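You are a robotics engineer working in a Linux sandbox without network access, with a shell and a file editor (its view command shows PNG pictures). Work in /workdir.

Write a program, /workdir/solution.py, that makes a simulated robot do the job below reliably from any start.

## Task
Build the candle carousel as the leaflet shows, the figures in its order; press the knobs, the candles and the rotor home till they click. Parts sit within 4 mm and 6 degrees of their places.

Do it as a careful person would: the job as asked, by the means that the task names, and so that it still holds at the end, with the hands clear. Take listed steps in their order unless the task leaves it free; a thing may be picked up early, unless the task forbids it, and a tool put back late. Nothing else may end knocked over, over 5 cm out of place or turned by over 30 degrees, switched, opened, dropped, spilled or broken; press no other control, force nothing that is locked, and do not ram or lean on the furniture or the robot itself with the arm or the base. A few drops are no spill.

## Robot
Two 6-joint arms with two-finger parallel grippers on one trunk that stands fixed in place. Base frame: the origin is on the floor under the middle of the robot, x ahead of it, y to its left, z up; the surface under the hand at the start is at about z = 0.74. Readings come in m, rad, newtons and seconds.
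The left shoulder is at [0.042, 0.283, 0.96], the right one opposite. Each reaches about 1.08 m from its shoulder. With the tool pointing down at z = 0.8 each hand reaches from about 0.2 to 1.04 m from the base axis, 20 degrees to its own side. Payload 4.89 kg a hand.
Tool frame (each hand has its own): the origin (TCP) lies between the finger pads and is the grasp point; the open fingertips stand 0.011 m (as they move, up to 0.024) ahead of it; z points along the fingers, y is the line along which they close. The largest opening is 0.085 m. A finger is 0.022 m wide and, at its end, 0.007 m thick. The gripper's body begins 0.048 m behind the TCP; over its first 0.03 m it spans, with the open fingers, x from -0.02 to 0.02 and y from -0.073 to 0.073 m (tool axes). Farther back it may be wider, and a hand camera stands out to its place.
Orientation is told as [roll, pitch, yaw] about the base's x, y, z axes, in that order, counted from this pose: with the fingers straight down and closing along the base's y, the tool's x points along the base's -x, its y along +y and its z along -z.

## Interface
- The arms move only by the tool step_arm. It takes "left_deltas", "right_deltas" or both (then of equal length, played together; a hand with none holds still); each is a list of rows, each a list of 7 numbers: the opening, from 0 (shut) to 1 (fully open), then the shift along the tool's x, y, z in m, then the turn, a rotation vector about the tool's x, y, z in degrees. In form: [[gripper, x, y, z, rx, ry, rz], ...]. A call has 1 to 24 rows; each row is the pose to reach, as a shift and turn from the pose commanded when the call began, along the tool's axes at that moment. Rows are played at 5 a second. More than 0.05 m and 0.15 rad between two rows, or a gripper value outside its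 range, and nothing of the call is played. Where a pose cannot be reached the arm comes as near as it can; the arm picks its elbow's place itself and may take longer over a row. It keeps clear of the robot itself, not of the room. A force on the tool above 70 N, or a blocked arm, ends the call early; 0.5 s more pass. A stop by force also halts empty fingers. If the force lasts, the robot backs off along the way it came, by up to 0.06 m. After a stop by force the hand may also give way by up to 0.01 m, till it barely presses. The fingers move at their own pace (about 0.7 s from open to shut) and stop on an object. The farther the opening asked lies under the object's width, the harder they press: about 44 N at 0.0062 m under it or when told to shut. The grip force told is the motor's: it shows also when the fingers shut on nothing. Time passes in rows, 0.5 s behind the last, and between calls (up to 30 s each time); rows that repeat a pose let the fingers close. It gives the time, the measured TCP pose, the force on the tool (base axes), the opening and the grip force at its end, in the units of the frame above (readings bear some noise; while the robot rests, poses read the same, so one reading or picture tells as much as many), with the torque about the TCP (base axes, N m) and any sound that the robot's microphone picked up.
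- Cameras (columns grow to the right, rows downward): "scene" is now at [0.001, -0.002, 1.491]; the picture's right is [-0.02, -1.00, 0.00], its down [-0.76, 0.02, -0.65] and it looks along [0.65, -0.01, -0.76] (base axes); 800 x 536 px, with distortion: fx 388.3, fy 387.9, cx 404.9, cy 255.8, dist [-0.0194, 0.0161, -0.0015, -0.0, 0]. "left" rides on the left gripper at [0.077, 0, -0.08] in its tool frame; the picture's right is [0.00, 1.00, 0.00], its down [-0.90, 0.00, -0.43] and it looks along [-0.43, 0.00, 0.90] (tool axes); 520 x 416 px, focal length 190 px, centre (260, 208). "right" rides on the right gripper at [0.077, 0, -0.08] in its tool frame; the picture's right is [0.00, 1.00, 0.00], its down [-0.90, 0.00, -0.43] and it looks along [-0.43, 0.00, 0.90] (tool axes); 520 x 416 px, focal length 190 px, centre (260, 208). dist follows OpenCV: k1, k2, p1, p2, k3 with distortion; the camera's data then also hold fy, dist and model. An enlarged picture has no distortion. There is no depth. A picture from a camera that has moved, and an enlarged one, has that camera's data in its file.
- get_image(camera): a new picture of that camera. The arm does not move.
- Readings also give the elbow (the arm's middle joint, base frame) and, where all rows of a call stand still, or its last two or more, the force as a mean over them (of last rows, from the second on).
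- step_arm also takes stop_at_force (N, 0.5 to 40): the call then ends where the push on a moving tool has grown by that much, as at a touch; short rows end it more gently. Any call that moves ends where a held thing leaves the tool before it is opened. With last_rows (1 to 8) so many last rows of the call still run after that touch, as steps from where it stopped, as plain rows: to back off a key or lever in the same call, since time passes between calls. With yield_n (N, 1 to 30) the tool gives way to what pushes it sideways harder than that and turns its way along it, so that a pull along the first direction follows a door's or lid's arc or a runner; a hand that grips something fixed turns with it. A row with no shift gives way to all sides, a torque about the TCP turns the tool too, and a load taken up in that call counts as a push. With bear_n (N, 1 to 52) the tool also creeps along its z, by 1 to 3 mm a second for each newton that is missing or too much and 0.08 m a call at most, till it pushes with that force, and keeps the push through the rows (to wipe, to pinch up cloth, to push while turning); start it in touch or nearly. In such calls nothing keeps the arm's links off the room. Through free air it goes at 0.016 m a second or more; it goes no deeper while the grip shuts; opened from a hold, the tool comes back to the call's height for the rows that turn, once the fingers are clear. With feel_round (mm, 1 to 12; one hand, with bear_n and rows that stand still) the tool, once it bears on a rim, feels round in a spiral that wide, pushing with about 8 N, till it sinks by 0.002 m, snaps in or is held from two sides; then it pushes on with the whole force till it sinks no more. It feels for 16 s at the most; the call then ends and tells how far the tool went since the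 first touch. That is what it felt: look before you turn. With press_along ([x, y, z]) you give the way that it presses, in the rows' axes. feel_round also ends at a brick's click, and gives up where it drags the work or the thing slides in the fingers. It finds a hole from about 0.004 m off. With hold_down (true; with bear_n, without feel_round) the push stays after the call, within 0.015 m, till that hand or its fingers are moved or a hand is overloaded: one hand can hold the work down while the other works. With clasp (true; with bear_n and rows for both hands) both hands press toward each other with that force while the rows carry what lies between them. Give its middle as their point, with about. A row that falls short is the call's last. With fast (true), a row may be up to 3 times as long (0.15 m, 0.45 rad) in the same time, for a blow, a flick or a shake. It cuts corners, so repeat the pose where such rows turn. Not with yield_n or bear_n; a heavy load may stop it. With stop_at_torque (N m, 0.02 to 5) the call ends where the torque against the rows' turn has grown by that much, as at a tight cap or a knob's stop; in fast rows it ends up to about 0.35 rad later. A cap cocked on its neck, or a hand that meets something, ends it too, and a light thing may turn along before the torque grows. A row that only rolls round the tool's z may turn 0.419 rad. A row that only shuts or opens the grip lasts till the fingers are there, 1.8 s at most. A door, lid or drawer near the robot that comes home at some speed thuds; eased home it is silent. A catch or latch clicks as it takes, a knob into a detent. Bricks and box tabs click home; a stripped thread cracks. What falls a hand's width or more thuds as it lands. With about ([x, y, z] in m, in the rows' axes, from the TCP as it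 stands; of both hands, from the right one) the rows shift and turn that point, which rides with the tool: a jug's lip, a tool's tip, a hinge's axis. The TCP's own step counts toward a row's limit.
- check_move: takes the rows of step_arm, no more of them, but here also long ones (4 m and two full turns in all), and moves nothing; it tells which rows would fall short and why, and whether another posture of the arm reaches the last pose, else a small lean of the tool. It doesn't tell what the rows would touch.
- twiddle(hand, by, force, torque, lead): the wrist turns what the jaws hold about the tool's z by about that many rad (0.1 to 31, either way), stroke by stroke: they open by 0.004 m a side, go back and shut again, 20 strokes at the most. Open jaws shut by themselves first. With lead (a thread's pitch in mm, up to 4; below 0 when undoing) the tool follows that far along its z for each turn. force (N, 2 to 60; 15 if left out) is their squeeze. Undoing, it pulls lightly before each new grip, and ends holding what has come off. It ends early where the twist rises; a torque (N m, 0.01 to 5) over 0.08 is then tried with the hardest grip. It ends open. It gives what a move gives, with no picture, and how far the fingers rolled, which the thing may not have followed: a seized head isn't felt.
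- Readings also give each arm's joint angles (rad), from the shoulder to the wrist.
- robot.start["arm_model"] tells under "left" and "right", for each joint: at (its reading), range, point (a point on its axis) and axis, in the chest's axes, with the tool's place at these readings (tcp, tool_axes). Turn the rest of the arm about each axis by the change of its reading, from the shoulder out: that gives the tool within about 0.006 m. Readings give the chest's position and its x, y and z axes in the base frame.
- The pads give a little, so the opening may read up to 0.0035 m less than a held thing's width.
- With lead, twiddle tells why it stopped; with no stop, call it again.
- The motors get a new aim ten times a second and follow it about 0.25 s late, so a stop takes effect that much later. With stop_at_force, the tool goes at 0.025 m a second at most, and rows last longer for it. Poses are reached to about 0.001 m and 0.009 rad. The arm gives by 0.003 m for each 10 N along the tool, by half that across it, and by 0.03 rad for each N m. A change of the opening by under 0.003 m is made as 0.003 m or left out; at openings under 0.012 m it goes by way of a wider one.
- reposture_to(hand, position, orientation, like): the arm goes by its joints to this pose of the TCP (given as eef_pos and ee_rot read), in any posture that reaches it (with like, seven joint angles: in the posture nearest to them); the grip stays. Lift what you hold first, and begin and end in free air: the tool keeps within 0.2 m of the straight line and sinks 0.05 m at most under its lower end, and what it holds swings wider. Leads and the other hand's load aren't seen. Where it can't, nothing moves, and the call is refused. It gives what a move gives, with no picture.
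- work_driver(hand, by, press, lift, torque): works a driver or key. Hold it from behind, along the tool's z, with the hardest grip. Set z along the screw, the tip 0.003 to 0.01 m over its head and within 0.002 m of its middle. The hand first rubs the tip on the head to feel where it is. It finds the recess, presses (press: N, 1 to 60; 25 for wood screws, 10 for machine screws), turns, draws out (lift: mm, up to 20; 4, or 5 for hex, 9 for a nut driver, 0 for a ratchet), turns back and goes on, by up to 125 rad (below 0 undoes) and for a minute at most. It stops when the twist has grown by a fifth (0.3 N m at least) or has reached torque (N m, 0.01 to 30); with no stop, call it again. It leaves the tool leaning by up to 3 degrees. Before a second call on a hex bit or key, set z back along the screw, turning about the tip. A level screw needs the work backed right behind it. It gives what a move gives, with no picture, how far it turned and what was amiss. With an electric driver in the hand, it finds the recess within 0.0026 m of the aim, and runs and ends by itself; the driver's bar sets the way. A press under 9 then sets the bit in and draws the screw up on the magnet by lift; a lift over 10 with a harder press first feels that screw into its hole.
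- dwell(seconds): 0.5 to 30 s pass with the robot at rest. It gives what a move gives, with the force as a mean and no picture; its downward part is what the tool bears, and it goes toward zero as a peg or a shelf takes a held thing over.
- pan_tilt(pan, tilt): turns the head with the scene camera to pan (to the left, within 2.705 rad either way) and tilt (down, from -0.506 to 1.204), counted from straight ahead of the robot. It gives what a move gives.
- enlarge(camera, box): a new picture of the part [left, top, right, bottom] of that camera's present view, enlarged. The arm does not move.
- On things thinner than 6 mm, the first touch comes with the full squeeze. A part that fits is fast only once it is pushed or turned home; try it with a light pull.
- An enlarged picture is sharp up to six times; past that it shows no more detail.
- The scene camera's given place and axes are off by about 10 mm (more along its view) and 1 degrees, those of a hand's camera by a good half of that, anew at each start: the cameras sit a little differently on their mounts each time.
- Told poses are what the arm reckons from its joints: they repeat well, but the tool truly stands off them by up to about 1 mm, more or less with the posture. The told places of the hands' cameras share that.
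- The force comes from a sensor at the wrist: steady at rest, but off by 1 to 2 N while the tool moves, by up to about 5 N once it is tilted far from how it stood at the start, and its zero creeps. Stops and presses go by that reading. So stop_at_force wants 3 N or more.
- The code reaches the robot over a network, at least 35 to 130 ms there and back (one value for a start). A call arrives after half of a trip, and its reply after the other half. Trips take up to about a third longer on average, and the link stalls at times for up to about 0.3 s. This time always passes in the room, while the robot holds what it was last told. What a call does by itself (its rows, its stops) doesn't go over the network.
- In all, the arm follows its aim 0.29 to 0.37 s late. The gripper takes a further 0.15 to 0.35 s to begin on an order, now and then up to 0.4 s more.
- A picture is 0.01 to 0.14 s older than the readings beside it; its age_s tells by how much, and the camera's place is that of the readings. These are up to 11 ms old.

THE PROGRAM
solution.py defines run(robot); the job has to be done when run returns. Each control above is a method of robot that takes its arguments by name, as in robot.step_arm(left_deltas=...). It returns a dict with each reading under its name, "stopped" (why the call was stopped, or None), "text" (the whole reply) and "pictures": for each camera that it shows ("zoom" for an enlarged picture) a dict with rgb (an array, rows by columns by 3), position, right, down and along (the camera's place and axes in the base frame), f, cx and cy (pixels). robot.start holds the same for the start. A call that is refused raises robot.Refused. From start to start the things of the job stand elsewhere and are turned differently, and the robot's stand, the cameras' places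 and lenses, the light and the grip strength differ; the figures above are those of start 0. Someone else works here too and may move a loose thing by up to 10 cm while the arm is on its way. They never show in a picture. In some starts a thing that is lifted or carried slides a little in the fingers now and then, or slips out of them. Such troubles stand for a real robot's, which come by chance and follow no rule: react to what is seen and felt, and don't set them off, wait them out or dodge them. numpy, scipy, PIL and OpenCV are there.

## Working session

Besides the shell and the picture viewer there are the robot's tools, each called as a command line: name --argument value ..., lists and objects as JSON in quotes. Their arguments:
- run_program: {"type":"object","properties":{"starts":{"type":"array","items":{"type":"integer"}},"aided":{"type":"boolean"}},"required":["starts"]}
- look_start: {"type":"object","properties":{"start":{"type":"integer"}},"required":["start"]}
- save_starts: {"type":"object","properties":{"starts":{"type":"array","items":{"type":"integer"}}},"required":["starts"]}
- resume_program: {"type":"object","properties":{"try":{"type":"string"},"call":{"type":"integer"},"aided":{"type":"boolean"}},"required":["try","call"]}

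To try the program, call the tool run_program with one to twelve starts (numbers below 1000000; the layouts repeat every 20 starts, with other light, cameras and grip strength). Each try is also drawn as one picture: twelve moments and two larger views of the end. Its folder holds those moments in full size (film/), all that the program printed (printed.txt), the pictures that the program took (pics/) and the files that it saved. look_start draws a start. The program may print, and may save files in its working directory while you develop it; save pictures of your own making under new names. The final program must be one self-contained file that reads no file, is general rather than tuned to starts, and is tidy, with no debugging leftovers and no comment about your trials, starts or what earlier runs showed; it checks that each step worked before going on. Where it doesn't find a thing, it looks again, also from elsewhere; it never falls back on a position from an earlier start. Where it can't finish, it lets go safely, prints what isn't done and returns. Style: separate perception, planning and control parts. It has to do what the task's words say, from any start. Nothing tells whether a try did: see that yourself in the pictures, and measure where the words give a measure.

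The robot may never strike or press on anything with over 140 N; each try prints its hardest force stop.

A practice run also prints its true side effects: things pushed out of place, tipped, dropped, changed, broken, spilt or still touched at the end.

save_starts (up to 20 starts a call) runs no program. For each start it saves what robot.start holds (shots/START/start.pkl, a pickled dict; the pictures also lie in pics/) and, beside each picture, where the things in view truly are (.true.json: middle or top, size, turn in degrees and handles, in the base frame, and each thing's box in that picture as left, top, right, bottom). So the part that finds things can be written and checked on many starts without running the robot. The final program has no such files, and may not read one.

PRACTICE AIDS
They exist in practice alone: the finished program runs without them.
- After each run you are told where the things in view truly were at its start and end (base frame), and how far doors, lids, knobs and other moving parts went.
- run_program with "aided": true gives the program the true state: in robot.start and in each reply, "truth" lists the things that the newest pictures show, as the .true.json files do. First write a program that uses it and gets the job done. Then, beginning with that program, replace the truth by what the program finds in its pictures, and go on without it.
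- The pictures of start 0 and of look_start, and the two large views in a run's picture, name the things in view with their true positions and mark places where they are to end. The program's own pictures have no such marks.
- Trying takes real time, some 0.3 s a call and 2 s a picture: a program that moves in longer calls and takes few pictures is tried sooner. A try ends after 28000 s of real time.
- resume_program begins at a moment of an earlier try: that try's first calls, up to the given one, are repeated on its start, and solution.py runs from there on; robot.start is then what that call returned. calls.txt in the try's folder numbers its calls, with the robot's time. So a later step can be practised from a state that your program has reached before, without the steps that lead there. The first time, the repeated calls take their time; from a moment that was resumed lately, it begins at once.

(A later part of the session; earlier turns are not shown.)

```bash
cd /workdir && cat src/planner.py
```

```text
from kinematics import *
# ======================================================================================
# Planning, part 2: free room and routes.
# ======================================================================================

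LINK_RADIUS = 0.045
WRIST_RADIUS, WRIST_START, WRIST_END = 0.039, -0.096, -0.2
SIGHT_LINE = np.linspace((0.077, 0, -0.08), (0.02, 0, -0.005), 10)
TOUCHING = 0.5 * MM
TRAVEL_ROOM = 12 * MM
DETOURS = ((0.6, 0.1, 1.08), (0.5, 0.25, 1.15), (0.6, 0.1, 1.22), (0.7, 0.3, 1.15))


def rows_along(corners, stride, swing=0.13):
    """Poses from the first corner through the others, at most `stride` m and `swing` rad apart."""
    poses = []
    for start, end in zip(corners, corners[1:]):
        step = inverse(start) @ end
        count = int(max(np.linalg.norm(step[:3, 3]) / stride, np.linalg.norm(turn_vector(step[:3, :3])) / swing)) + 1
        poses += [between(start, end, (k + 1) / count) for k in range(count)]
    return poses


def at_height(pose, height):
    return shifted(pose, UP * (height - pose[2, 3]))


def hand_angles(tool):
    return Rotation.from_matrix(tool[:3, :3] @ tool_axes(0)).as_euler("ZXY")


def righted(tool):
    """A pose somewhat higher, with the fingers straight down."""
    return make_pose(tool[:3, 3] + UP * 0.06, tool_axes(hand_angles(tool)[0]))


def glides(start, end):
    """Straight ways between two tool poses, with the hand turning the short and the long way round."""
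    first, last = hand_angles(start), hand_angles(end)
    short = wrap(last - first)
    for change in (short, short - (np.copysign(2 * np.pi, short[0]), 0, 0)):
        count = int(max(np.linalg.norm((end - start)[:3, 3]) / 0.035, np.linalg.norm(change) / 0.125)) + 1
        yield [make_pose((start + share * (end - start))[:3, 3],
                         Rotation.from_euler("ZXY", first + share * change).as_matrix() @ tool_axes(0))
               for share in np.linspace(0, 1, count + 1)]


class Room:
    """The free room for one arm with a given opening and load (a thing in the tool's frame).

    headroom: how far the hand has to stay over the floor.
    """

    def __init__(self, obstacles, floor, kinematics, opening, load=None, headroom=0.0):
        self.obstacles, self.floor, self.kinematics, self.headroom = obstacles, floor, kinematics, headroom
        blocks, extras = zip(*hand_blocks(round(opening, 3)))
        self.middles, self.halves = np.array([(block.middle, block.half) for block in blocks]).transpose(1, 0, 2)
        self.vertices = np.array([block.vertices for block in blocks])
        self.extras = np.array([*extras, 4 * MM, 15 * MM])
        self.load = None if load is None else load.cloud[::len(load.cloud) // 200 + 1]

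    def gaps(self, tool, links, reaching_down):
        """How far each piece of the hand, the wrist and the arm stays from everything else.

        Fingers that are `reaching_down` may end close over the table or over a thing.
        """
        near = self.obstacles.query_ball_point(transform(tool, (0, 0, -0.085)), 0.15)
        points = np.vstack([self.obstacles.data[near], UP * 9])
        local = transform(inverse(tool), points)
        soles = transform(tool, self.vertices)[..., 2].min(axis=1)
        excess = np.maximum(np.abs(local[:, None] - self.middles) - self.halves, 0)
        distances = np.sqrt(np.einsum("ijk,ijk->ij", excess, excess))
        finger = (self.extras[:-2] == 0) & reaching_down
        distances[finger & (points[:, 2:] < soles - TOUCHING)] = 1
        hand = np.minimum(distances.min(axis=0), np.where(finger, 1, soles - self.floor - self.headroom))
        wrist = np.hypot(np.maximum(np.hypot(*local[:, :2].T) - WRIST_RADIUS, 0),
                         local[:, 2] - np.clip(local[:, 2], WRIST_END, WRIST_START)).min()
        arm = min(self.obstacles.query(links, distance_upper_bound=0.1)[0].min(), links[:, 2].min() - self.floor)
        return np.r_[hand, wrist, arm - LINK_RADIUS]

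    def is_blind(self, tool):
        """Whether something stands between the camera and the fingers."""
        return self.obstacles.query(transform(tool, SIGHT_LINE), distance_upper_bound=9 * MM)[0].min() < np.inf

    def crowding(self, tool):
        """A cost that grows as the arm comes close to things or to its limits; infinite if it meets either."""
        posture = self.kinematics.posture(tool)
        if posture is None:
            return np.inf
        gaps = self.gaps(tool, posture[1], True)
        if gaps.min() < TOUCHING:
            return np.inf
        strain = 3 * np.exp(-self.kinematics.leeway(posture[0]) / 0.05)
        return np.exp((self.extras - gaps) / (3 * MM)).sum() + strain + 1.5 * self.is_blind(tool)

    def is_roomy(self, tool):
        """Whether the arm and its load stay well clear of everything."""
        posture = self.kinematics.posture(tool)
        if posture is None:
            return False
        if self.load is not None:
            load = transform(tool, self.load)
            gap = min(self.obstacles.query(load, distance_upper_bound=0.05)[0].min(), load[:, 2].min() - self.floor)
            if gap < 1.5 * TRAVEL_ROOM:
                return False
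        return np.all(self.gaps(tool, posture[1], False) > TRAVEL_ROOM + self.extras)

    def lookouts(self, tool, rise):
        """The lowest roomy pose at least `rise` over this one, and two beside it for a look from both sides."""
        for height in tool[2, 3] + rise + np.arange(0, 0.3, 0.015):
            top = at_height(tool, height)
            if self.is_roomy(top):
                for sides in ((-1, 1), (-2, 0), (2, 0)):
                    poses = [shifted(top, side * 0.035 * tool[:3, 1]) for side in sides]
                    if all(self.is_roomy(between(top, pose, share)) for pose in poses for share in (0.5, 1)):
                        return top, poses
        return None

    def tops(self, tool):
        """The roomy poses that are reached by going straight up from this one, which may be among things."""
        shaft = (shifted(tool, UP * rise) for rise in np.arange(0, 0.4, 0.012))
        shaft = itertools.dropwhile(lambda pose: not self.is_roomy(pose), shaft)
        shaft = itertools.takewhile(lambda pose: self.crowding(pose) < np.inf, shaft)
        return list(filter(self.is_roomy, list(shaft)[::3]))

    def glide(self, starts, ends):
        """The lowest straight and roomy way from one of the starts to one of the ends, or None.

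        It lingers at both ends, so that the arm cuts no corner.
        """
        for start, end in sorted(itertools.product(starts, ends), key=lambda pair: pair[0][2, 3] + pair[1][2, 3]):
            for poses in glides(start, end):
                postures = [self.kinematics.posture(pose) for pose in poses]
                if None in postures or np.abs(np.diff([joints for joints, _ in postures], axis=0)).max() > 0.6:
                    continue
                if all(map(self.is_roomy, poses)):
                    return [start, start, *poses, end, end]
        return None

    def route(self, start, goal):
        """Poses that lead up from the start, across and down to the goal, if need be by detours; or None."""
        exits, entries = self.tops(start), self.tops(goal)
        if not (exits and entries):
            return None
        stations = [exits, [righted(exits[0])], [righted(entries[0])], entries]
        stations += [[make_pose((x, self.kinematics.side * y, z), tool_axes(0))] for x, y, z in DETOURS]
        detours = range(4, len(stations))
        leg = functools.cache(lambda first, second: self.glide(stations[first], stations[second]))
        for vias in ((), (1,), (2,), (1, 2), *((k,) for k in detours), *((1, k, 2) for k in detours)):
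            pairs = list(zip((0, *vias), (*vias, 3)))
            if all(leg(*pair) for pair in pairs):
                return [*(pose for pair in pairs for pose in leg(*pair)), goal]
        return None


# ======================================================================================
# Planning, part 3: how to hold a part so that it can be both taken and put in.
# ======================================================================================

GRASP_PLAY = 10 * MM
RELEASE_PLAY = 7 * MM
TIP_ROOM = 1.5 * MM
LOOK_RISE = 0.06
AWKWARD = 3.0
SPINS = np.arange(0, 360, 15) * DEG
HANDY_AREA = np.array([(0.38, -0.4), (0.74, 0.4)])
HANDY_REACH = 0.48


@dataclass
class Grip:
    """Where a part is held: its width there and the height of the pads' lowest corner on it (mm).

    tilts: the angles (degrees) that the fingers may make with its axis when it stands;
    lower_soles: where else it may be held when it lies.
    """
    width: float
    sole: float
    tilts: tuple = (0, 15, 30, -15)
    lower_soles: tuple = ()

    def tool_pose(self, tilt, inset=None):
        """The tool's pose in the part's frame; the part's axis passes `inset` mm inside that corner."""
        inset = np.interp(abs(tilt), (0, 15, 40), (11, 6, 4)) if inset is None else inset
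        axes, side = tool_axes(0, tilt * DEG), np.copysign(1, tilt)
        corner = np.array([-side * inset, 0, self.sole]) * MM
        return make_pose(corner - axes @ (side * 11 * MM, 0, finger_reach(self.width * MM)), axes)


FIGURE_GRIP = Grip(24, 2, (0, 15, 25, 35, 45, -15, -30))
GRIPS = {BEARING: Grip(20, 8), SPINDLE: Grip(6, 130, lower_soles=(100, 70, 40)), TURNTABLE: Grip(17.5, 7.5, (35, 42, 50)),
         GNOME: FIGURE_GRIP, SNOWMAN: FIGURE_GRIP, FIR: FIGURE_GRIP, POST: Grip(16.5, 88, lower_soles=(62, 36)),
         CROSSBAR: Grip(24, 2, (0, 15, -15)), KNOB: Grip(18, 2), CANDLE: Grip(14, 34, lower_soles=(20,)),
         ROTOR: Grip(16, 24, (0, 15, -15))}


@dataclass(eq=False)
class Grasp:
    """The tool's pose in a part's frame as the fingers shut (`pick`) and once they have it (`hold`).

    slant: how much wider the part is between the fingers before they have turned it flush.
    """
    pick: np.ndarray
    hold: np.ndarray
    width: float
    cost: float
    slant: float = 0.0

    @property
    def opening(self):
        return self.width + self.slant + GRASP_PLAY


def off_the_table(part, tool, width):
    """A tool pose in the part's frame, drawn back till the open fingers clear the table; and by how much."""
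    corners = np.vstack([block.vertices for block, extra in hand_blocks(round(width + GRASP_PLAY, 3)) if not extra])
    world = part.pose @ tool
    sunk = part.cloud[:, 2].min() + TIP_ROOM - transform(world, corners)[:, 2].min()
    back = max(sunk, 0) / max(-world[2, 2], 1e-3)
    return tool @ make_pose(-back * UP), back


def width_between_pads(kind, tool):
    x, y, z = transform(inverse(tool), kind.cloud).T
    return 2 * np.abs(y[(np.abs(x) < 11 * MM) & (z < finger_reach(0))]).max(initial=0)


def standing_grasps(grip):
    """From any side. An upright hand is liked, with the camera on the side that sees the work."""
    for tilt, spin in itertools.product(grip.tilts, SPINS):
        hold = upright((0, 0, 0), spin) @ grip.tool_pose(tilt)
        yield Grasp(hold, hold, grip.width * MM, 0.4 * (tilt < 0) + 0.006 * abs(tilt))


def headstand_grasps(part):
    """So far aslant that the part can be laid on its side."""
    over = make_pose(UP * part.kind.height, END_OVER_END)
    for grasp in standing_grasps(replace(GRIPS[part.kind], sole=3, tilts=(45, -45))):
        yield replace(grasp, pick=over @ grasp.pick, hold=over @ grasp.hold)


def bar_grasps(part):
    """Across the middle of the bar; if the hand leans aside, the bar tips flush with the pads."""
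    grip = GRIPS[part.kind]
    for tilt, spin, roll in itertools.product(grip.tilts, (0, np.pi), (0, -4, 4, -8, 8)):
        tipped = make_pose(axes=turn([roll * DEG, 0, 0]))
        pick, _ = off_the_table(part, tipped @ upright((0, 0, 0), spin) @ grip.tool_pose(tilt), grip.width * MM)
        yield Grasp(pick, inverse(tipped) @ pick, grip.width * MM, 0.4 * (tilt < 0) + 0.01 * abs(tilt) + 0.15 * abs(roll))


def lying_grasps(part):
    """Across a part that lies on its side, with the fingers as deep as the table lets them."""
    grip, down = GRIPS[part.kind], heading(-part.pose[2, :2])
    for rank, sole in enumerate((grip.sole, *grip.lower_soles)):
        height = transform(part.pose, UP * (sole + 11) * MM)[2] - part.cloud[:, 2].min()
        depth = np.clip(height / MM, grip.width / 2, max(grip.width / 2, 9)) - TIP_ROOM / MM
        for tilt, side, roll in itertools.product((90, 80, 70, 60, 45), (1, -1), (0, -8, 8, -15, 15)):
            tool = replace(grip, sole=sole).tool_pose(side * tilt, 22 * np.cos(tilt * DEG) - depth)
            tool = upright((0, 0, 0), down + (90 - 90 * side + roll) * DEG) @ tool
            hold, back = off_the_table(part, tool, grip.width * MM)
            bite = depth - back / MM
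            cost = 0.4 * (side < 0) + 0.012 * (90 - tilt) + 0.3 * back / MM + 0.1 * rank + 4 * np.exp(-bite / 1.8)
            if bite > 2:
                yield Grasp(hold, hold, grip.width * MM, cost)


def endwise_grasps(part):
    """A short part that lies on its side, by its two ends: good only for moving it over the table."""
    for tilt, yaw in itertools.product((0, 15, 30, -15, -30), (-np.pi / 2, np.pi / 2)):
        axes = tool_axes(heading(part.pose[:3, 2]) + yaw, tilt * DEG)
        hold, _ = off_the_table(part, inverse(part.pose) @ make_pose(part.middle, axes), part.kind.height)
        yield Grasp(hold, hold, part.kind.height, 0.5 + 0.02 * abs(tilt))


def freeing_grasps(part):
    """Anywhere across a part that lies close beside something, even askew: good only for moving it over the table."""
    kind, along = part.kind, unit(part.pose[:3, 2] * (1, 1, 0))
    twists = [(0, 0), (15, 0), (-15, 0), (0, 15), (0, -15)] + [(0, 35), (0, -35)] * int(kind.height < 0.07)
    spots = np.linspace(3 * MM, kind.height - 3 * MM, int(kind.height / 0.013) + 2)
    for spot, tilt, yaw, (roll, skew) in itertools.product(spots, (0, 20, -20, 40, -40), (0, np.pi), twists):
        axes, point = turn(along * roll * DEG) @ tool_axes(heading(along) + yaw, tilt * DEG), make_pose(spot * UP)
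        hold = inverse(part.pose) @ make_pose(transform(part.pose, spot * UP) - 0.014 * axes[:, 2], axes)
        askew = point @ make_pose(axes=turn(part.pose[2, :3] * skew * DEG)) @ inverse(point)
        hold, _ = off_the_table(part, hold, width_between_pads(kind, hold))
        width = width_between_pads(kind, hold)
        if transform(inverse(hold), spot * UP)[2] < finger_reach(width) - 1.5 * MM:
            cost = 0.5 + 0.01 * abs(tilt) + 0.02 * abs(roll) + 0.06 * abs(skew) + 10 * abs(spot - kind.height / 2)
            yield Grasp(askew @ hold, hold, width, cost, max(width_between_pads(kind, askew @ hold) - width, 0))


def grasps_of(part):
    if part.kind is CROSSBAR:
        return list(bar_grasps(part))
    if stands_on_head(part.pose):
        return list(headstand_grasps(part))
    return list(lying_grasps(part) if lies(part.pose) else standing_grasps(GRIPS[part.kind]))


@dataclass(eq=False)
class Transfer:
    """A way to take a part somewhere: by which arm, held how, and to which pose."""
    part: Thing
    arm: object
    grasp: Grasp
    goal: np.ndarray
    cost: float
    to_seat: bool = False


class TransferPlanner:
    """Weighs the ways of moving one part by how near the arm comes to things at either end."""

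    def __init__(self, arms, scene, part):
        self.arms, self.scene, self.part = arms, scene, part
        self.before, self.after = scene.obstacles(), scene.obstacles(part)
        self.firm = scene.obstacles(part, sway=False)
        self.known = {}

    def room(self, arm, opening, hold=None):
        """The room on the way to the part, or, given how it is held, on the way with it."""
        load = None if hold is None else Thing(self.part.kind, inverse(hold))
        return Room(self.after if load else self.before, self.scene.floor, arm.kinematics, opening, load)

    def crowding(self, arm, tool, opening):
        """What it costs to have the hand there; it may brush a swaying spindle if it has to. Failures are avoided."""
        key = (arm, opening, (tool.round(4) + 0.0).tobytes())
            cost = Room(self.firm, self.scene.floor, arm.kinematics, opening).crowding(tool)
            if cost < np.inf and self.part.kind not in (TURNTABLE, CROSSBAR):
                cost = min(cost + AWKWARD, Room(self.after, self.scene.floor, arm.kinematics, opening).crowding(tool))
            failures = sum(np.linalg.norm(offset(pose, tool) / np.repeat((0.03, 0.4), 3)) < 1 for pose in arm.failed_at)
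            self.known[key] = cost + 2 * failures

    def shaft(self, arm, tool, opening, rise, hold=None):
        """The lookout over a pose, and what the way down from there adds to the pose's crowding."""
        key = (arm, opening, (tool.round(4) + 0.0).tobytes(), rise)
            top, _ = self.room(arm, opening, hold).lookouts(tool, rise) or (None, None)
            self.known[key] = top, np.inf
            if top is not None:
                way = top[2, 3] - tool[2, 3]
                worst = max(self.crowding(arm, shifted(tool, UP * up), opening) for up in np.arange(0, way, 0.012))
                self.known[key] = top, worst - self.crowding(arm, tool, opening) + 2 * way

    def options(self, grasps, goals_for):
        for arm, grasp in itertools.product(self.arms, grasps):
            pick = self.part.pose @ grasp.pick
            taking = 0 if arm.load else grasp.cost + arm.effort + self.crowding(arm, pick, grasp.opening)
            for goal in goals_for(grasp) if taking < np.inf else ():
                place = goal @ grasp.hold
                swing = np.arccos(np.clip((np.sum(pick[:3, :3] * place[:3, :3]) - 1) / 2, -1, 1))
                cost = taking + self.crowding(arm, place, grasp.width + RELEASE_PLAY) + 0.12 * swing
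                if cost < np.inf:
                    yield Transfer(self.part, arm, grasp, goal, cost)

    def best(self, grasps, goals_for, rise):
        """The best transfer with a clear route, coming in at least `rise` over one of a grasp's goals; or None."""
        best, routes_left = None, 25
        for option in sorted(self.options(grasps, goals_for), key=lambda option: option.cost):
            if not routes_left or best and best.cost < option.cost + 0.6:
                break
            arm, grasp, pick = option.arm, option.grasp, self.part.pose @ option.grasp.pick
            opening = grasp.opening
            above_pick, taking = (pick, 0) if arm.load else self.shaft(arm, pick, opening, LOOK_RISE)
            above_goal, leaving = self.shaft(arm, option.goal @ grasp.hold, grasp.width + RELEASE_PLAY, rise, grasp.hold)
            option.cost += taking + leaving
            if option.cost < (best.cost if best else np.inf):
                routes_left -= 1
                if (self.room(arm, grasp.width, grasp.hold).route(pick, above_goal)
                        and (arm.load or self.room(arm, opening).route(arm.aim, above_pick))):
                    best = option
        return best

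    def grasps(self):
        """The grasps to choose from: just the present one if the part is in a hand."""
        arm = self.arms[0]
        return [Grasp(inverse(arm.load.pose), inverse(arm.load.pose), arm.width, 0.0)] if arm.load else grasps_of(self.part)

    def to_seat(self, step):
        seat, period = self.scene.seat(step), {TURNTABLE: 4, CROSSBAR: 12, ROTOR: 3}.get(step.kind, 1)
        seat = seat @ upright((0, 0, 0), heading((inverse(seat) @ self.scene.base.pose)[:3, 0]))
        goals = [seat @ upright((0, 0, 0), yaw) for yaw in SPINS[::period]]
        grasps = [grasp for grasp in self.grasps() if step not in FIGURE_STEPS or shows_the_peg(grasp)]
        transfer = self.best(grasps, lambda grasp: goals, rise_for(step))
        return transfer and replace(transfer, to_seat=True)

    def open_places(self):
        """Three places on the table that have the most room and lie handy for an arm, best first."""
        part, places = self.part, self.scene.places
        places = places[np.all((places[:, :2] > HANDY_AREA[0]) & (places[:, :2] < HANDY_AREA[1]), axis=1)]
        reach = np.min([np.linalg.norm((places - arm.kinematics.root)[:, :2], axis=1) for arm in self.arms], axis=0)
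        room = np.minimum(cKDTree(self.after.data[:, :2]).query(places[:, :2])[0], part.kind.length / 2 + 0.11)
        merits = room - 0.05 * np.linalg.norm(places - part.middle, axis=1) - 0.6 * np.maximum(HANDY_REACH - reach, 0)
        for _ in range(3):
            place = places[merits.argmax()]
            merits[np.linalg.norm(places - place, axis=1) < 0.12] = -np.inf
            yield place

    def to_open_place(self, step=None):
        """A transfer that stands the part up in an open place, or else lays it there so that it is handy to take."""
        places = [np.array([upright(place, yaw) for yaw in SPINS]) for place in self.open_places()]
        stood = None if stays_lying(self.part) else least_awkward(self.stood_at(goals, step) for goals in places)
        if not (lies(self.part.pose) or stays_lying(self.part)) or stood and stood.cost < 2.5 * AWKWARD:
            return stood
        return least_awkward(map(self.laid_at, places)) or stood

    def stood_at(self, goals, step):
        """A transfer that stands the part at one of these goals; the way on to a step's seat counts in its cost."""
        transfer = self.best(self.grasps(), lambda grasp: goals, LOOK_RISE)
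        if not (transfer and step):
            return transfer
        onward = TransferPlanner(self.arms, self.scene, Thing(self.part.kind, transfer.goal)).to_seat(step)
        return onward and replace(transfer, cost=transfer.cost + onward.cost)

    def laid_at(self, goals):
        """A transfer that lays the part on its side at the handiest of these goals, rolled so that the hand is on top."""
        troubles = np.minimum([self.trouble_taking(goal) for goal in goals], 10 * AWKWARD)
        goals = goals[troubles < troubles.min() + 1] @ lying_pose(self.part.kind)

        def goals_for(grasp):
            return goals @ upright((0, 0, 0), -heading(grasp.hold[:3, 2]))

        on_side = not self.arms[0].load and lies(self.part.pose) and not stands_on_head(self.part.pose)
        endwise = list(endwise_grasps(self.part)) if on_side and self.part.kind in (KNOB, BEARING, SNOWMAN) else []
        transfer = self.best(self.grasps() + endwise, goals_for, LOOK_RISE)
        if on_side and not transfer:
            transfer = self.best(list(freeing_grasps(self.part)), goals_for, LOOK_RISE)
        return transfer and replace(transfer, cost=transfer.cost + troubles.min() + 1)

    def trouble_taking(self, goal):
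        """How crowded a hand is that takes the part, once it lies there, aslant enough to bring it upright."""
        kind, grip = self.part.kind, GRIPS[self.part.kind]
        tool = goal @ lying_pose(kind) @ grip.tool_pose(70 if stays_lying(self.part) else 45)
        return min(self.crowding(arm, shifted(tool, UP * 5 * MM), grip.width * MM + GRASP_PLAY) for arm in self.arms)

    def onto_top(self):
        """An arm, and the pose in which its shut fingertips rest on the part's top; or None."""
        top = transform(self.part.pose, UP * (self.part.kind.height + finger_reach(0)))
        options = itertools.product(self.arms, (make_pose(top, tool_axes(yaw)) for yaw in SPINS))
        costs = [(self.crowding(arm, tool, 0) + arm.effort, arm, tool) for arm, tool in options]
        for cost, arm, tool in sorted(costs, key=lambda option: option[0]):
            if cost < np.inf and self.room(arm, 0).route(arm.aim, shifted(tool, UP * 0.02)):
                return arm, tool
        return None


def least_awkward(transfers):
    """The first of these transfers that is not awkward, else the least awkward one; or None."""
    awkward = []
    for transfer in filter(None, transfers):
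        if transfer.cost < AWKWARD:
            return transfer
        awkward.append(transfer)
    return min(awkward, key=lambda transfer: transfer.cost, default=None)


def rise_for(step):
    """How high over its seat a part is brought for a look."""
    return step.depth * MM + 0.04


def shows_the_peg(grasp):
    """Whether the hand's tilt lets its camera watch the peg under a figure that is held like this."""
    return -32 * DEG < np.arctan2(-grasp.hold[2, 0], -grasp.hold[2, 2]) < 47 * DEG


def stays_lying(part):
    """Whether a part is laid, not stood, on the table: it would not stand, or is handier as it lies."""
    return part.kind in (SPINDLE, POST) or part.kind is KNOB and lies(part.pose)


# ======================================================================================
# Planning, part 4: the way down onto a seat.
# ======================================================================================

CROSSBAR_DIP = 2.5 * DEG
RESTING_LEAN = 4.5 * DEG


def tipping(scene, figures):
    """The swing about the spindle's foot that takes the turntable to where the weight of these figures will tip it."""
    turntable, foot = scene.built[TURNTABLE_STEP].pose, make_pose(scene.built[SPINDLE_STEP].pose[:3, 3])
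    heavy_side = turntable[:3, :2] @ sum(np.array(step.place[:2]) for step in figures)
    if np.linalg.norm(heavy_side) < 1:
        return np.eye(4)
    axis = unit(UP + np.tan(RESTING_LEAN) * unit(heavy_side * (1, 1, 0)))
    return foot @ make_pose(axes=turn(np.cross(turntable[:3, 2], axis))) @ inverse(foot)


def gates_of(scene, step):
    """Where a part meets a tip or a mouth on its way down, as (pose, its own point there); and where it ends.

    The crossbar comes down aslant, so that it meets one post after the other.
    """
    seat, foot = scene.seat(step), np.zeros(3)
    if step.kind not in (TURNTABLE, CROSSBAR):
        return [(seat @ upright(UP * step.depth * MM), foot)], seat
    spindle = scene.built[SPINDLE_STEP]
    tip = transform(spindle.pose, UP * SPINDLE.height)
    if step.kind is TURNTABLE:
        seat = upright(spindle.pose[:3, 3] + np.array(step.place) * MM, heading(seat[:3, 0]))
        return [(make_pose(tip, seat[:3, :3]), foot), (at_height(seat, tip[2] - 0.02), foot)], seat
    first, second = (transform(scene.seat(post), UP * POST.height) for post in POST_STEPS)
    seat = at_height(upright((first + second) / 2, heading(first - second)), seat[2, 3])
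    aslant, holes = seat[:3, :3] @ turn([0, CROSSBAR_DIP, 0]), np.c_[SOCKET_PLACES, (0, 0)] * MM
    return [(make_pose(top - aslant @ hole, aslant), hole) for top, hole in zip((tip, first, second), (foot, *holes))], seat


class HoleSearch:
    """Where to aim next, given where a hole was expected and the spots at which a part did not go in."""

    SPOTS = table_grid(np.array([(-4, -4), (4.1, 4.1)]) * MM, 0.25 * MM, 0).reshape(-1, 3)

    def __init__(self, expected):
        self.spots = self.SPOTS + expected
        self.odds = np.exp(-np.linalg.norm(self.SPOTS, axis=1) / MM)

    def caught_from(self, spots):
        return np.exp(-(np.linalg.norm((spots[..., None, :] - self.spots)[..., :2], axis=-1) / (0.85 * MM)) ** 4)

    def rule_out(self, spot):
        self.odds *= 1 - 0.9 * self.caught_from(spot)

    def best_spot(self):
        return self.spots[np.argmax(self.caught_from(self.spots) @ self.odds)]
```

```bash
cd /workdir && cat src/scene.py src/fallen.py
```

```text
from fallen import *
# ======================================================================================
# Perception, part 4: keeping track of the build, the loose parts and what a hand holds.
# ======================================================================================

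SEEN, MISSING = 0.5, 0.35
ROLLING_REACH, KIT_REACH = 0.25, 0.55


def drift(kind, first, second):
    """How far a thing's ends (and its rim, unless it is round) lie apart in two poses."""
    ends = np.array([0 * UP, kind.height * UP] + [(kind.radius, 0, 0)] * bool(kind.symmetry))
    return np.linalg.norm(transform(first, ends) - transform(second, ends), axis=1).max()


def is_in_view(thing, views, others):
    return sum(len(view.outline(thing.kind, thing.pose, others)[0]) for view in views) >= 25


def measure_resting(part, views, others, floor):
    """Measures a loose part from close by; a tall one may lean, and one that has fallen may be propped up."""
    pose, kind = part.pose, part.kind
    flat = upright(np.r_[part.middle[:2], floor], heading(pose[:3, 2])) @ lying_pose(kind)
    if lies(pose) and drift(kind, flat, pose) < 6 * MM:
        starts = [nudged(flat, turns(flat, part.middle, UP * yaw)[0]) for yaw in np.arange(8 if kind is KNOB else 1) * np.pi / 4]
        leans = [unit(np.cross(pose[:3, 2], UP)) * 0.4 * MM / kind.height]
    elif lean_of(pose) > 3 * DEG:
        starts, leans = [pose], np.eye(3)[:2] * 2 * DEG
    else:
        starts, leans = [pose], np.eye(3)[:2] * (0.5 if kind in (SPINDLE, POST, CANDLE) else 0.05) * DEG
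    part = max((sharpen(Thing(kind, start), views, 6 * MM, others) for start in starts), key=lambda seen: seen.quality)
    return fit(part, views, np.vstack([table_freedom(part, MM), turns(part.pose, part.middle, *leans)]), others=others)


def measure_seated(part, views, others, proud, sway):
    """Measures a built part, which may be turned and, if `proud`, not be down; a tall one's top may be `sway` off."""
    kind, pose, foot = part.kind, part.pose, part.pose[:3, 3]
    x, y, z = pose[:3, :3].T
    if kind in (SPINDLE, POST):
        swing = 2 * MM / kind.height
        sweeps = [(row, round(sway / (2 * MM))) for row in turns(pose, foot, x * swing, y * swing)]
        pose = best_aligned(kind, pose_grid(pose, *sweeps), views, 2 * MM, others, pull=3)[1]
    elif kind is TURNTABLE and not proud:
        sweeps = zip(np.vstack([shifts(x * MM, y * MM), turns(pose, foot, x * 1.3 * DEG, y * 1.3 * DEG)]), (1, 1, 6, 6))
        pose = best_aligned(kind, pose_grid(pose, *sweeps), views, MM, others, pull=3)[1]
    else:
        sweeps = zip(shifts(x * MM, y * MM, z * MM), (2, 2, 8 * proud))
        pose = best_aligned(kind, pose_grid(shifted(pose, z * 5 * MM * proud), *sweeps), views, MM, others, pull=3)[1]
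    lean = {TURNTABLE: 2.0, BEARING: 0.1}.get(kind, 1.0) * DEG
    freedom = np.vstack([shifts(x * 0.5 * MM, y * 0.5 * MM, z * (0.5 if proud else 0.05) * MM),
                         turns(pose, pose[:3, 3], x * lean, y * lean, z * (3 if kind.symmetry else 0.01) * DEG)])
    return fit(Thing(kind, pose), views, freedom, slack=2.5 * MM, others=others)


def measure_tipped(turntable, place, views, others):
    """Measures the turntable, which tips and turns at the lightest touch, most exactly at the peg at this place."""
    pose = turntable.pose
    pivot, outward = transform(pose, -UP * 12 * MM), unit(pose[:3, :3] @ (place * (1, 1, 0)))
    onward = np.cross(pose[:3, 2], outward)
    ways = np.vstack([turns(pose, pivot, onward * 0.7 * DEG, outward * 0.8 * DEG), shifts(outward * MM, onward * MM)])
    start = best_aligned(TURNTABLE, pose_grid(pose, *zip(ways, (10, 4, 2, 1))), views, 0.7 * MM, others, pull=10)[1]
    freedom = np.vstack([ways * [[5], [4], [1], [1]], shifts(UP * 0.3 * MM), turns(pose, pivot, pose[:3, 2] * 2 * DEG)])
    seen = fit(turntable, views, freedom, start, MM, others)
    peg = seen.pose @ upright(place)
    start = best_aligned(PEG, pose_grid(peg, (shifts(onward * 0.5 * MM)[0], 10)), views, 0.5 * MM, others, pull=10)[1]
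    found = fit(Thing(PEG, peg), views, shifts(onward * 3 * MM, outward * 0.3 * MM, UP * 0.2 * MM), start, MM, others)
    if found.quality > SEEN:
        yaw = (found.pose - peg)[:3, 3] @ onward / np.hypot(*place[:2])
        seen.pose = seen.pose @ upright((0, 0, 0), yaw)
        seen.pose[:3, 3] += found.pose[:3, 3] - transform(seen.pose, place)
    return seen


def settled_in_hand(part, grasp_point):
    """A part's pose in the tool's frame once the pads have turned it flush and centred it."""
    closing = part.pose[1, :3]
    if part.kind is CROSSBAR:
        flush = np.array([0, np.sign(closing[1]), 0])
    else:
        flush = unit(closing * ((0, 0, 1) if abs(closing[2]) > 0.7 else (1, 1, 0)))
    axes = part.pose[:3, :3] @ turn(np.cross(flush, closing))
    return make_pose(transform(part.pose, grasp_point) * (1, 0, 1) - axes @ grasp_point, axes)


def measure_gripped(load, view):
    """Measures a part (given in the tool's frame) that the pads have shut on, but not yet lifted."""
    part = Thing(load.kind, view.tool @ load.pose)
    x, y, z, pivot = view.tool[:3].T
    spin = 4 * DEG if part.kind.wheel else 0.2 * DEG
    freedom = np.vstack([shifts(np.cross(y, UP) * 0.5 * MM, y * 0.3 * MM, z * 0.3 * MM, UP * 0.2 * MM),
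                         turns(part.pose, pivot, y * 0.2 * DEG, np.cross(y, UP) * 0.2 * DEG),
                         turns(part.pose, part.middle, UP * spin)])
    seen = fit(part, [view], freedom, slack=2 * MM)
    return Thing(load.kind, inverse(view.tool) @ seen.pose, seen.quality)


def measure_held(load, view):
    """Measures a carried part (given in the tool's frame), which may have slid and swung between the pads."""
    part, (x, y, z, pivot) = Thing(load.kind, view.tool @ load.pose), view.tool[:3].T
    pivot = pivot + 12 * MM * z

    def refined(start, play):
        freedom = np.vstack([shifts(x * play, y * 0.1 * MM, z * play),
                             turns(start, pivot, x * 0.2 * DEG, y * play / 0.03, z * 0.2 * DEG)])
        return fit(part, [view], freedom, start)

    swing = np.clip(1.2 * MM / np.linalg.norm(part.cloud - pivot, axis=1).max(), 0.5 * DEG, 3 * DEG)
    sweeps = zip(np.vstack([shifts(x * MM, z * MM), turns(part.pose, pivot, y * swing)]), (8, 12, 8))
    still = refined(part.pose, 0.25 * MM)
    slid = refined(best_aligned(part.kind, pose_grid(part.pose, *sweeps), [view], 1.2 * MM, pull=5)[1], 2 * MM)
    seen = slid if slid.quality > still.quality + 0.15 else still
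    if load.kind is CROSSBAR:
        seen = fit(seen, [view], turns(seen.pose, pivot, y * 2 * DEG))
    return Thing(load.kind, inverse(view.tool) @ seen.pose, seen.quality)


class Scene:
    """What is known of the table: the base, the parts built onto it (by step), the loose parts and the rest.

    checked: the built steps whose parts have been seen to be home; lost: parts where they were last known to be;
    headroom: how tall those may stand, till they have been looked for; refuted: where close views showed no part.
    """

    def __init__(self, base):
        self.base, self.floor = base, base.pose[2, 3]
        self.built, self.pressed, self.checked, self.loose = {}, {}, set(), []
        self.lost, self.refuted, self.headroom, self.reach = [], [], 0.0, ROLLING_REACH
        self.rack, self.stands = None, []
        self.clutter = self.places = np.zeros((0, 3))

    @property
    def open_steps(self):
        return [step for step in LEAFLET if step not in self.built or step.clicks and step not in self.pressed]

    @property
    def racked(self):
        return [part for part in self.loose if self.rack and not lies(part.pose)
                and RACK.hull.distance(transform(inverse(self.rack.pose), part.pose[:3, 3])) < 0]

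    @property
    def things(self):
        return [self.base, *self.built.values(), *self.loose, *self.stands, *([self.rack] if self.rack else [])]

    @property
    def build_cloud(self):
        return np.vstack([thing.cloud for thing in (self.base, *self.built.values())])

    @property
    def wanted(self):
        """The kinds of the parts that are still to be built in, but whose place is not known."""
        known = Counter(part.kind for part in self.loose)
        return list((Counter(step.kind for step in LEAFLET if step not in self.built) - known).elements())

    def near(self, point, reach, *besides):
        return [thing for thing in self.things if thing not in besides
                and np.linalg.norm((thing.middle - point)[:2]) < reach + thing.kind.radius]

    def obstacles(self, *besides, sway=True):
        """Points on everything; a free spindle counts with all the room that it may sway in, or else as upright."""
        things = [thing for thing in self.things if thing not in besides]
        if SPINDLE_STEP in self.built and CROSSBAR_STEP not in self.built:
            things = [thing for thing in things if sway or thing is not self.built[SPINDLE_STEP]]
            things.append(Thing(SWAY if sway else SPINDLE, self.seat(SPINDLE_STEP)))
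        if all(step in self.built for step in FIGURE_STEPS):
            things.append(Thing(ROUND, self.built[TURNTABLE_STEP].pose))
        return cKDTree(np.vstack([self.clutter, *(thing.cloud for thing in things)]))

    # ---- the build

    def seat(self, step):
        """Where a step's part belongs, given how its host stands."""
        host = self.built[step.host] if step.host else self.base
        seat = host.pose @ upright(np.array(step.place) * MM)
        return make_pose(seat[:3, 3], self.base.pose[:3, :3]) if step is SPINDLE_STEP else seat

    def move(self, host, pose):
        """Moves the base (host None) or a built part, with all that it carries."""
        thing = self.built[host] if host else self.base
        change = pose @ inverse(thing.pose)
        thing.pose = pose
        for step, part in self.built.items():
            if step.host is host:
                self.move(step, change @ part.pose)

    def undo(self, host):
        """Strikes a step from the built ones and gives its part; the parts that rest on it count as lost."""
        for step in [step for step in self.built if step.host is host]:
            self.lose(self.undo(step))
        self.pressed.pop(host, None)
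        self.checked.discard(host)
        return self.built.pop(host)

    def measure_base(self, views):
        """Measures the base anew; tells whether it was found, or None if the views do not show its place."""
        views = [view for view in views if view.shows(view.project(self.base.cloud)).mean() > 0.5]
        others = self.near(self.base.middle, 0.15, self.base)
        if not is_in_view(self.base, views, others):
            return None
        seen = sharpen(self.base, views, 4 * MM, others)
        if seen.quality > SEEN:
            self.move(None, seen.pose)
        return bool(seen.quality > SEEN)

    def measure_built(self, step, views, proud=False):
        """Measures a built part anew; tells whether it was found, or None if the views leave that open."""
        part, sway = self.built[step], (28 if step is SPINDLE_STEP else 8 if proud else 2) * MM
        others = self.near(self.base.middle, 0.15, part)
        if step in POST_STEPS or step is SPINDLE_STEP and CROSSBAR_STEP in self.built:
            self.move(step, self.seat(step))
            sway = 2 * MM
        elif step is not SPINDLE_STEP:
            self.sink(step)
        if not is_in_view(part, views, others):
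            return None
        if part.kind.wheel:
            self.move(step, self.turned(step, views, others))
        seen = measure_seated(part, views, others, proud, sway)
        if seen.quality > SEEN:
            self.move(step, seen.pose)
            return True
        return None if seen.quality > MISSING and (step in self.checked or likeness(seen, views) > 0.05) else False

    def measure_peg(self, step, views):
        """Measures the turntable for a figure's step; gives how high that peg is tipped, or None if it is not seen."""
        turntable, place = self.built[TURNTABLE_STEP], np.array(step.place) * MM
        seen = measure_tipped(turntable, place, views, self.near(turntable.middle, 0.15, turntable))
        if seen.quality < MISSING:
            return None
        self.move(TURNTABLE_STEP, seen.pose)
        return seen.pose[2, :2] @ place[:2]

    def turned(self, step, views, others):
        """The turntable's or the rotor's pose after it may have turned by itself; figures tell by how much."""
        part = self.built[step]
        figures = [figure for figure in self.built if figure.host is step]
        if not figures:
            return nearest_turn(Thing(part.kind, aligned(part.kind, part.pose, views, 3 * MM, others, False)), part.pose)
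        poses = np.array([part.pose @ upright((0, 0, 0), yaw) for yaw in np.arange(0, 360, 2) * DEG])
        scores = sum(colour_scores(figure.kind, poses @ upright(np.array(figure.place) * MM), views) for figure in figures)
        return poses[ndimage.gaussian_filter1d(scores, 3, mode="wrap").argmax()]

    def is_home(self, step):
        """Whether a built part is down on its seat and stands straight on it; a figure may have ridden on a little."""
        error, play = inverse(self.seat(step)) @ self.built[step].pose, 2 if step in FIGURE_STEPS else 1
        return np.hypot(*error[:2, 3]) < 3 * MM * play and error[2, 3] < 2.5 * MM * play and lean_of(error) < 7 * DEG

    def is_captive(self, step):
        """Whether a part is known to be home, and cannot leave its seat unless the spindle does."""
        return step in self.checked and SPINDLE_STEP in self.built and (step is BEARING_STEP or step in FIGURE_STEPS)

    def find_base(self, views):
        """Finds the base anew after it has been moved; tells whether it did."""
        base = find_part(BASE, views, self.floor, self.stands)
        if base:
            self.move(None, nearest_turn(base, self.base.pose))
        return bool(base)

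    def review_build(self, views):
        """Measures the built parts anew; those that are not home count as loose, or as lost if they are not seen."""
        for step in LEAFLET:
            if step in self.built and not self.is_captive(step):
                found = self.measure_built(step, views, proud=step not in self.checked)
                if found and (step in self.checked or self.is_home(step)):
                    self.settle(step)
                elif found is False:
                    self.lose(self.undo(step))
                elif found and not self.pressed.get(step):
                    self.loose.append(self.undo(step))

    def sink(self, step):
        """Takes a part to be exactly as high as its seat."""
        seat, pose = self.seat(step), self.built[step].pose
        self.move(step, shifted(pose, -seat[:3, 2] * (inverse(seat) @ pose)[2, 3]))

    def settle(self, step):
        """Notes that a part has been seen to be home."""
        self.sink(step)
        self.checked.add(step)

    # ---- the table

    @staticmethod
    def mask(views, things):
        for view in views:
            view.mask(things)

    def mask_alike(self, views, kind):
        self.mask(views, [thing for thing in self.things if thing.kind.colour == kind.colour])

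    def lose(self, part):
        self.lost.append(part)
        self.headroom = max(self.headroom, RACK.height + part.kind.length)

    def take_stock(self, views):
        """Brings everything on the table up to date, from views that cover it; gives the lost parts that it found."""
        grid, on_table = table_top(views, self.floor)
        self.stands = find_stands(views, grid, on_table, self.stands)
        self.mask(views, [self.base, *self.built.values(), *self.stands])
        self.find_rack(views)
        there = [part for part in self.loose
                 if not self.refutals(part.middle) and (part in self.racked or self.is_still_there(part, views))]
        self.lost, self.loose = self.lost + [part for part in self.loose if part not in there], list(there)
        for kind in sorted(self.wanted, key=lambda kind: -kind.length):
            self.loose += filter(None, [self.search(kind, views)])
        self.mask(views, self.things)
        self.places = grid[::4, ::4][ndimage.binary_erosion(on_table, iterations=24)[::4, ::4]]
        clutter = find_clutter(views, grid, on_table)
        known = cKDTree(np.vstack([thing.cloud[:, :2] for thing in (self.base, *self.built.values(), *self.loose)]))
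        self.clutter, self.headroom = clutter[known.query(clutter[:, :2])[0] > 10 * MM], 0.0
        return [part for part in self.loose if part not in there and self.last_seen(part.kind)]

    def last_seen(self, kind):
        return [part for part in self.lost if part.kind is kind]

    def refutals(self, points):
        return sum(np.linalg.norm(points - place, axis=-1) < 15 * MM for place in self.refuted)

    def odds(self, points):
        """How likely it is that what looks like a part is one: things of other kits lie farther from the base."""
        beyond = np.maximum(np.linalg.norm(points - self.base.middle, axis=-1) - KIT_REACH, 0)
        return np.exp(-beyond / 0.15) * 0.6 ** self.refutals(points)

    def search(self, kind, views):
        """Looks for a part all over the table, or, if one of its kind was just lost, for a fallen one around there."""
        lost, area = self.last_seen(kind), WORK_AREA
        if lost:
            places = np.array([part.middle[:2] for part in lost])
            area = np.clip([places.min(axis=0) - self.reach, places.max(axis=0) + self.reach], *WORK_AREA)
        self.mask(views, self.things)
        anywhere = self.reach > ROLLING_REACH
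        resting = find_part(kind, views, self.floor, self.stands, WORK_AREA if anywhere else area, self.odds)
        if resting and not lost:
            return resting
        self.mask_alike(views, kind)
        hints = [part.pose for part in lost if all(drift(kind, part.pose, thing.pose) > 10 * MM for thing in self.things)]
        found = filter(None, (resting, find_fallen(kind, views, self.floor, self.things, area, self.odds, hints)))
        return max(found, key=lambda part: merit(part, views) * self.odds(part.middle), default=None)

    def confirm(self, part, views):
        """Measures a part that has fallen or may have rolled, in close views; it is lost if they do not show it."""
        if not views:
            return
        self.loose.remove(part)
        self.mask_alike(views, part.kind)
        seen = best_way_round(part, views, self.things)
        if seen:
            self.loose.insert(0, seen)
            self.refuted = [place for place in self.refuted if np.linalg.norm(place - seen.middle) > 20 * MM]
        else:
            self.lost.append(part)
            self.refuted.append(part.middle)

    def close_search(self):
        """Forgets where the parts were lost that have been found; the others will be looked for farther off."""
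        self.lost = [part for part in self.lost if part.kind in self.wanted]
        self.reach = self.reach + 0.15 if self.lost else ROLLING_REACH

    def is_still_there(self, thing, views):
        return sharpen(thing, views, 3 * MM, self.near(thing.middle, 0.2, thing)).quality > 0.6

    def find_rack(self, views):
        if self.rack and self.is_still_there(self.rack, views):
            return
        rack = find_part(RACK, views, self.floor, self.stands)
        if rack and self.rack:
            for part in self.racked:
                part.pose = rack.pose @ inverse(self.rack.pose) @ part.pose
        elif rack:
            self.loose += [Thing(kind, rack.pose @ upright(np.r_[place, RACK_FLOOR] * MM))
                           for kind in (SPINDLE, POST, CANDLE) for place in RACK_PLACES[kind.name]]
        self.rack = rack or self.rack
from search import *
# ======================================================================================
# Perception, part 3: searching for a part that has fallen, and may rest anyhow on anything.
# ======================================================================================

FALL_HEIGHTS = np.arange(4, 110, 4) * MM


def closest_views(views, point, count=10):
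    showing = [view for view in views if view.shows(view.project(point), 10)]
    return sorted(showing, key=lambda view: view.pixel_size(point))[:count]


def coloured_spots(kind, views, floor, area, others):
    """Points over an area at which the views agree on this kind's colour, and how well; none on other things."""
    spots = np.vstack([table_grid(area, 4 * MM, floor + height).reshape(-1, 3) for height in FALL_HEIGHTS])
    total, count = colour_sums(kind.colour, spots, views)
    shares = total / (count + 1)
    spots, shares = spots[shares > 0.3], shares[shares > 0.3]
    apart = cKDTree(np.vstack([other.cloud for other in others])).query(spots)[0] > 4 * MM
    return spots[apart], shares[apart]


def posed(kind, axes, spots):
    """Poses with these axes that put the middle of a kind's main colour on these spots."""
    poses = np.tile(np.eye(4), (len(axes), 1, 1))
    poses[:, :3, :3], poses[:, :3, 3] = axes, spots - axes @ kind.core
    return poses


def best_coloured(kind, lean, spots, shares, views, floor, limit=3):
    """The poses that lean about so much and fit the colours best: many are drawn at random, and a few improved."""
    random = np.random.default_rng(0)
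    count = int(np.clip(20 * len(spots) * kind.length / 0.05, 3000, 30000))
    angles = random.uniform(-np.pi, np.pi, (count, 3)) * (1, 0, 1) + np.outer(random.normal(lean, 10 * DEG, count), (0, 1, 0))
    cores = random.choice(spots, count, p=shares ** 4 / np.sum(shares ** 4))
    poses = posed(kind, Rotation.from_euler("ZYZ", angles).as_matrix(), cores)
    poses = poses[np.minimum(poses[:, 2, 3], poses[:, 2, 3] + poses[:, 2, 2] * kind.height) > floor - 6 * MM]
    scores, found = colour_scores(kind, poses, views), []
    while len(found) < limit and scores.max(initial=0) > 0.1:
        pose = poses[scores.argmax()]
        for spread in np.array([5, 5, 3, 3, 2, 1]) * MM:
            steps = random.normal(0, spread, (200, 6)) * np.linspace(0, 1, 200)[:, None] ** 0.3
            trials = posed(kind, Rotation.from_rotvec(2 * steps[:, 3:] / kind.length).as_matrix() @ pose[:3, :3],
                           transform(pose, kind.core) + steps[:, :3])
            pose = trials[colour_scores(kind, trials, views).argmax()]
        found.append(pose)
        gaps = poses[:, :3, :3] @ kind.core + poses[:, :3, 3] - transform(poses[scores.argmax()], kind.core)
        scores[np.linalg.norm(gaps, axis=1) < max(kind.length / 4, 12 * MM)] = 0
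    return found


def measure_freely(thing, views, others):
    """Measures a thing that may be a few millimetres off in every way."""
    kind, pose = thing.kind, thing.pose
    if kind.wheel:
        pose = aligned(kind, pose, views, 6 * MM, others, turn_known=False)
    for step in (2 * MM, 1 * MM):
        x, y, z = pose[:3, :3].T * step
        swings = turns(pose, transform(pose, kind.middle), *(2 * np.array([x, y, z]) / kind.length))
        along, across, spin = ((x, (z, y), swings[1:]) if kind is CROSSBAR else (z, (x, y), swings[:2]))
        for sweeps in ([(shifts(along)[0], 7)], [(row, 2) for row in (*shifts(*across), *spin)]):
            pose = best_aligned(kind, pose_grid(pose, *sweeps), views, step, others)[1]
    swing = min(6 * MM / kind.length, 10 * DEG)
    freedom = np.vstack([shifts(*np.eye(3) * 3 * MM), turns(pose, transform(pose, kind.middle), *np.eye(3) * swing)])
    seen = fit(Thing(kind, pose), views, freedom, slack=2 * MM, others=others)
    if lean_of(seen.pose) < 6 * DEG:
        level = Thing(kind, upright(seen.middle - kind.middle, heading(seen.pose[:3, 0])))
        level = fit(level, views, table_freedom(level, 2 * MM), others=others)
        return level if level.quality > seen.quality - 0.03 else seen
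    return seen


def top_contrast(thing, views):
    """How much the hole or the wick that marks a thing's top stands out."""
    if not thing.kind.telltale:
        return 0.0
    height, radius = thing.kind.telltale
    spot, ring = (transform(thing.pose, circle(each, height) * MM) for each in (0.6, radius))
    tones = [[lookup(view.smooth(1.0), view.project(points)) for points in (spot, ring)] for view in views]
    return np.mean([np.linalg.norm(inner - np.median(outer, axis=0), axis=1).max() for inner, outer in tones])


def look_alikes(thing):
    """The poses that a round thing's own may be mistaken for."""
    kind = thing.kind
    choices = [thing.pose[:3, :3] @ END_OVER_END]
    if kind.height < 3 * kind.radius:
        choices = [np.eye(3), END_OVER_END, *(about_z(k * np.pi / 4) @ turn([0, np.pi / 2, 0]) for k in range(8))]
    return [] if kind.symmetry else [make_pose(thing.middle - axes @ kind.middle, axes) for axes in choices]


def merit(thing, views):
    """How well a thing fits the views, by its edges, its colours and the mark on its top."""
    if thing.kind is not BEARING and stands_on_head(thing.pose):
        return 0.0
    return thing.quality + 0.5 * (likeness(thing, views) + top_contrast(thing, closest_views(views, thing.middle)))


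def measure_anyhow(kind, pose, views, others):
    middle = transform(pose, kind.middle)
    near = [other for other in others if np.linalg.norm(other.middle - middle) < 0.12 + other.kind.length / 2]
    return measure_freely(Thing(kind, pose), closest_views(views, middle), near)


def best_way_round(thing, views, others):
    """The thing measured in that of its look-alike poses which fits best; None if none fits."""
    best = max((measure_anyhow(thing.kind, pose, views, others) for pose in (thing.pose, *look_alikes(thing))),
               key=lambda seen: merit(seen, views))
    return best if best.quality > 0.55 and likeness(best, views) > 0.15 else None


def find_fallen(kind, views, floor, others, area, odds, hints):
    """The likeliest thing of this kind over an area, apart from the other things, or None; hints: poses to try."""
    spots, shares = coloured_spots(kind, views, floor, area, others)
    leans, shares = () if not len(spots) else (0,) if kind.symmetry else (0, np.pi / 2), shares * odds(spots) ** 0.5
    roughs = [pose for lean in leans for pose in best_coloured(kind, lean, spots, shares, views, floor)]
    best = likeliest([measure_anyhow(kind, pose, views, others) for pose in (*roughs, *hints)], views, 0.1, odds)
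    return best and best_way_round(best, views, others)
```

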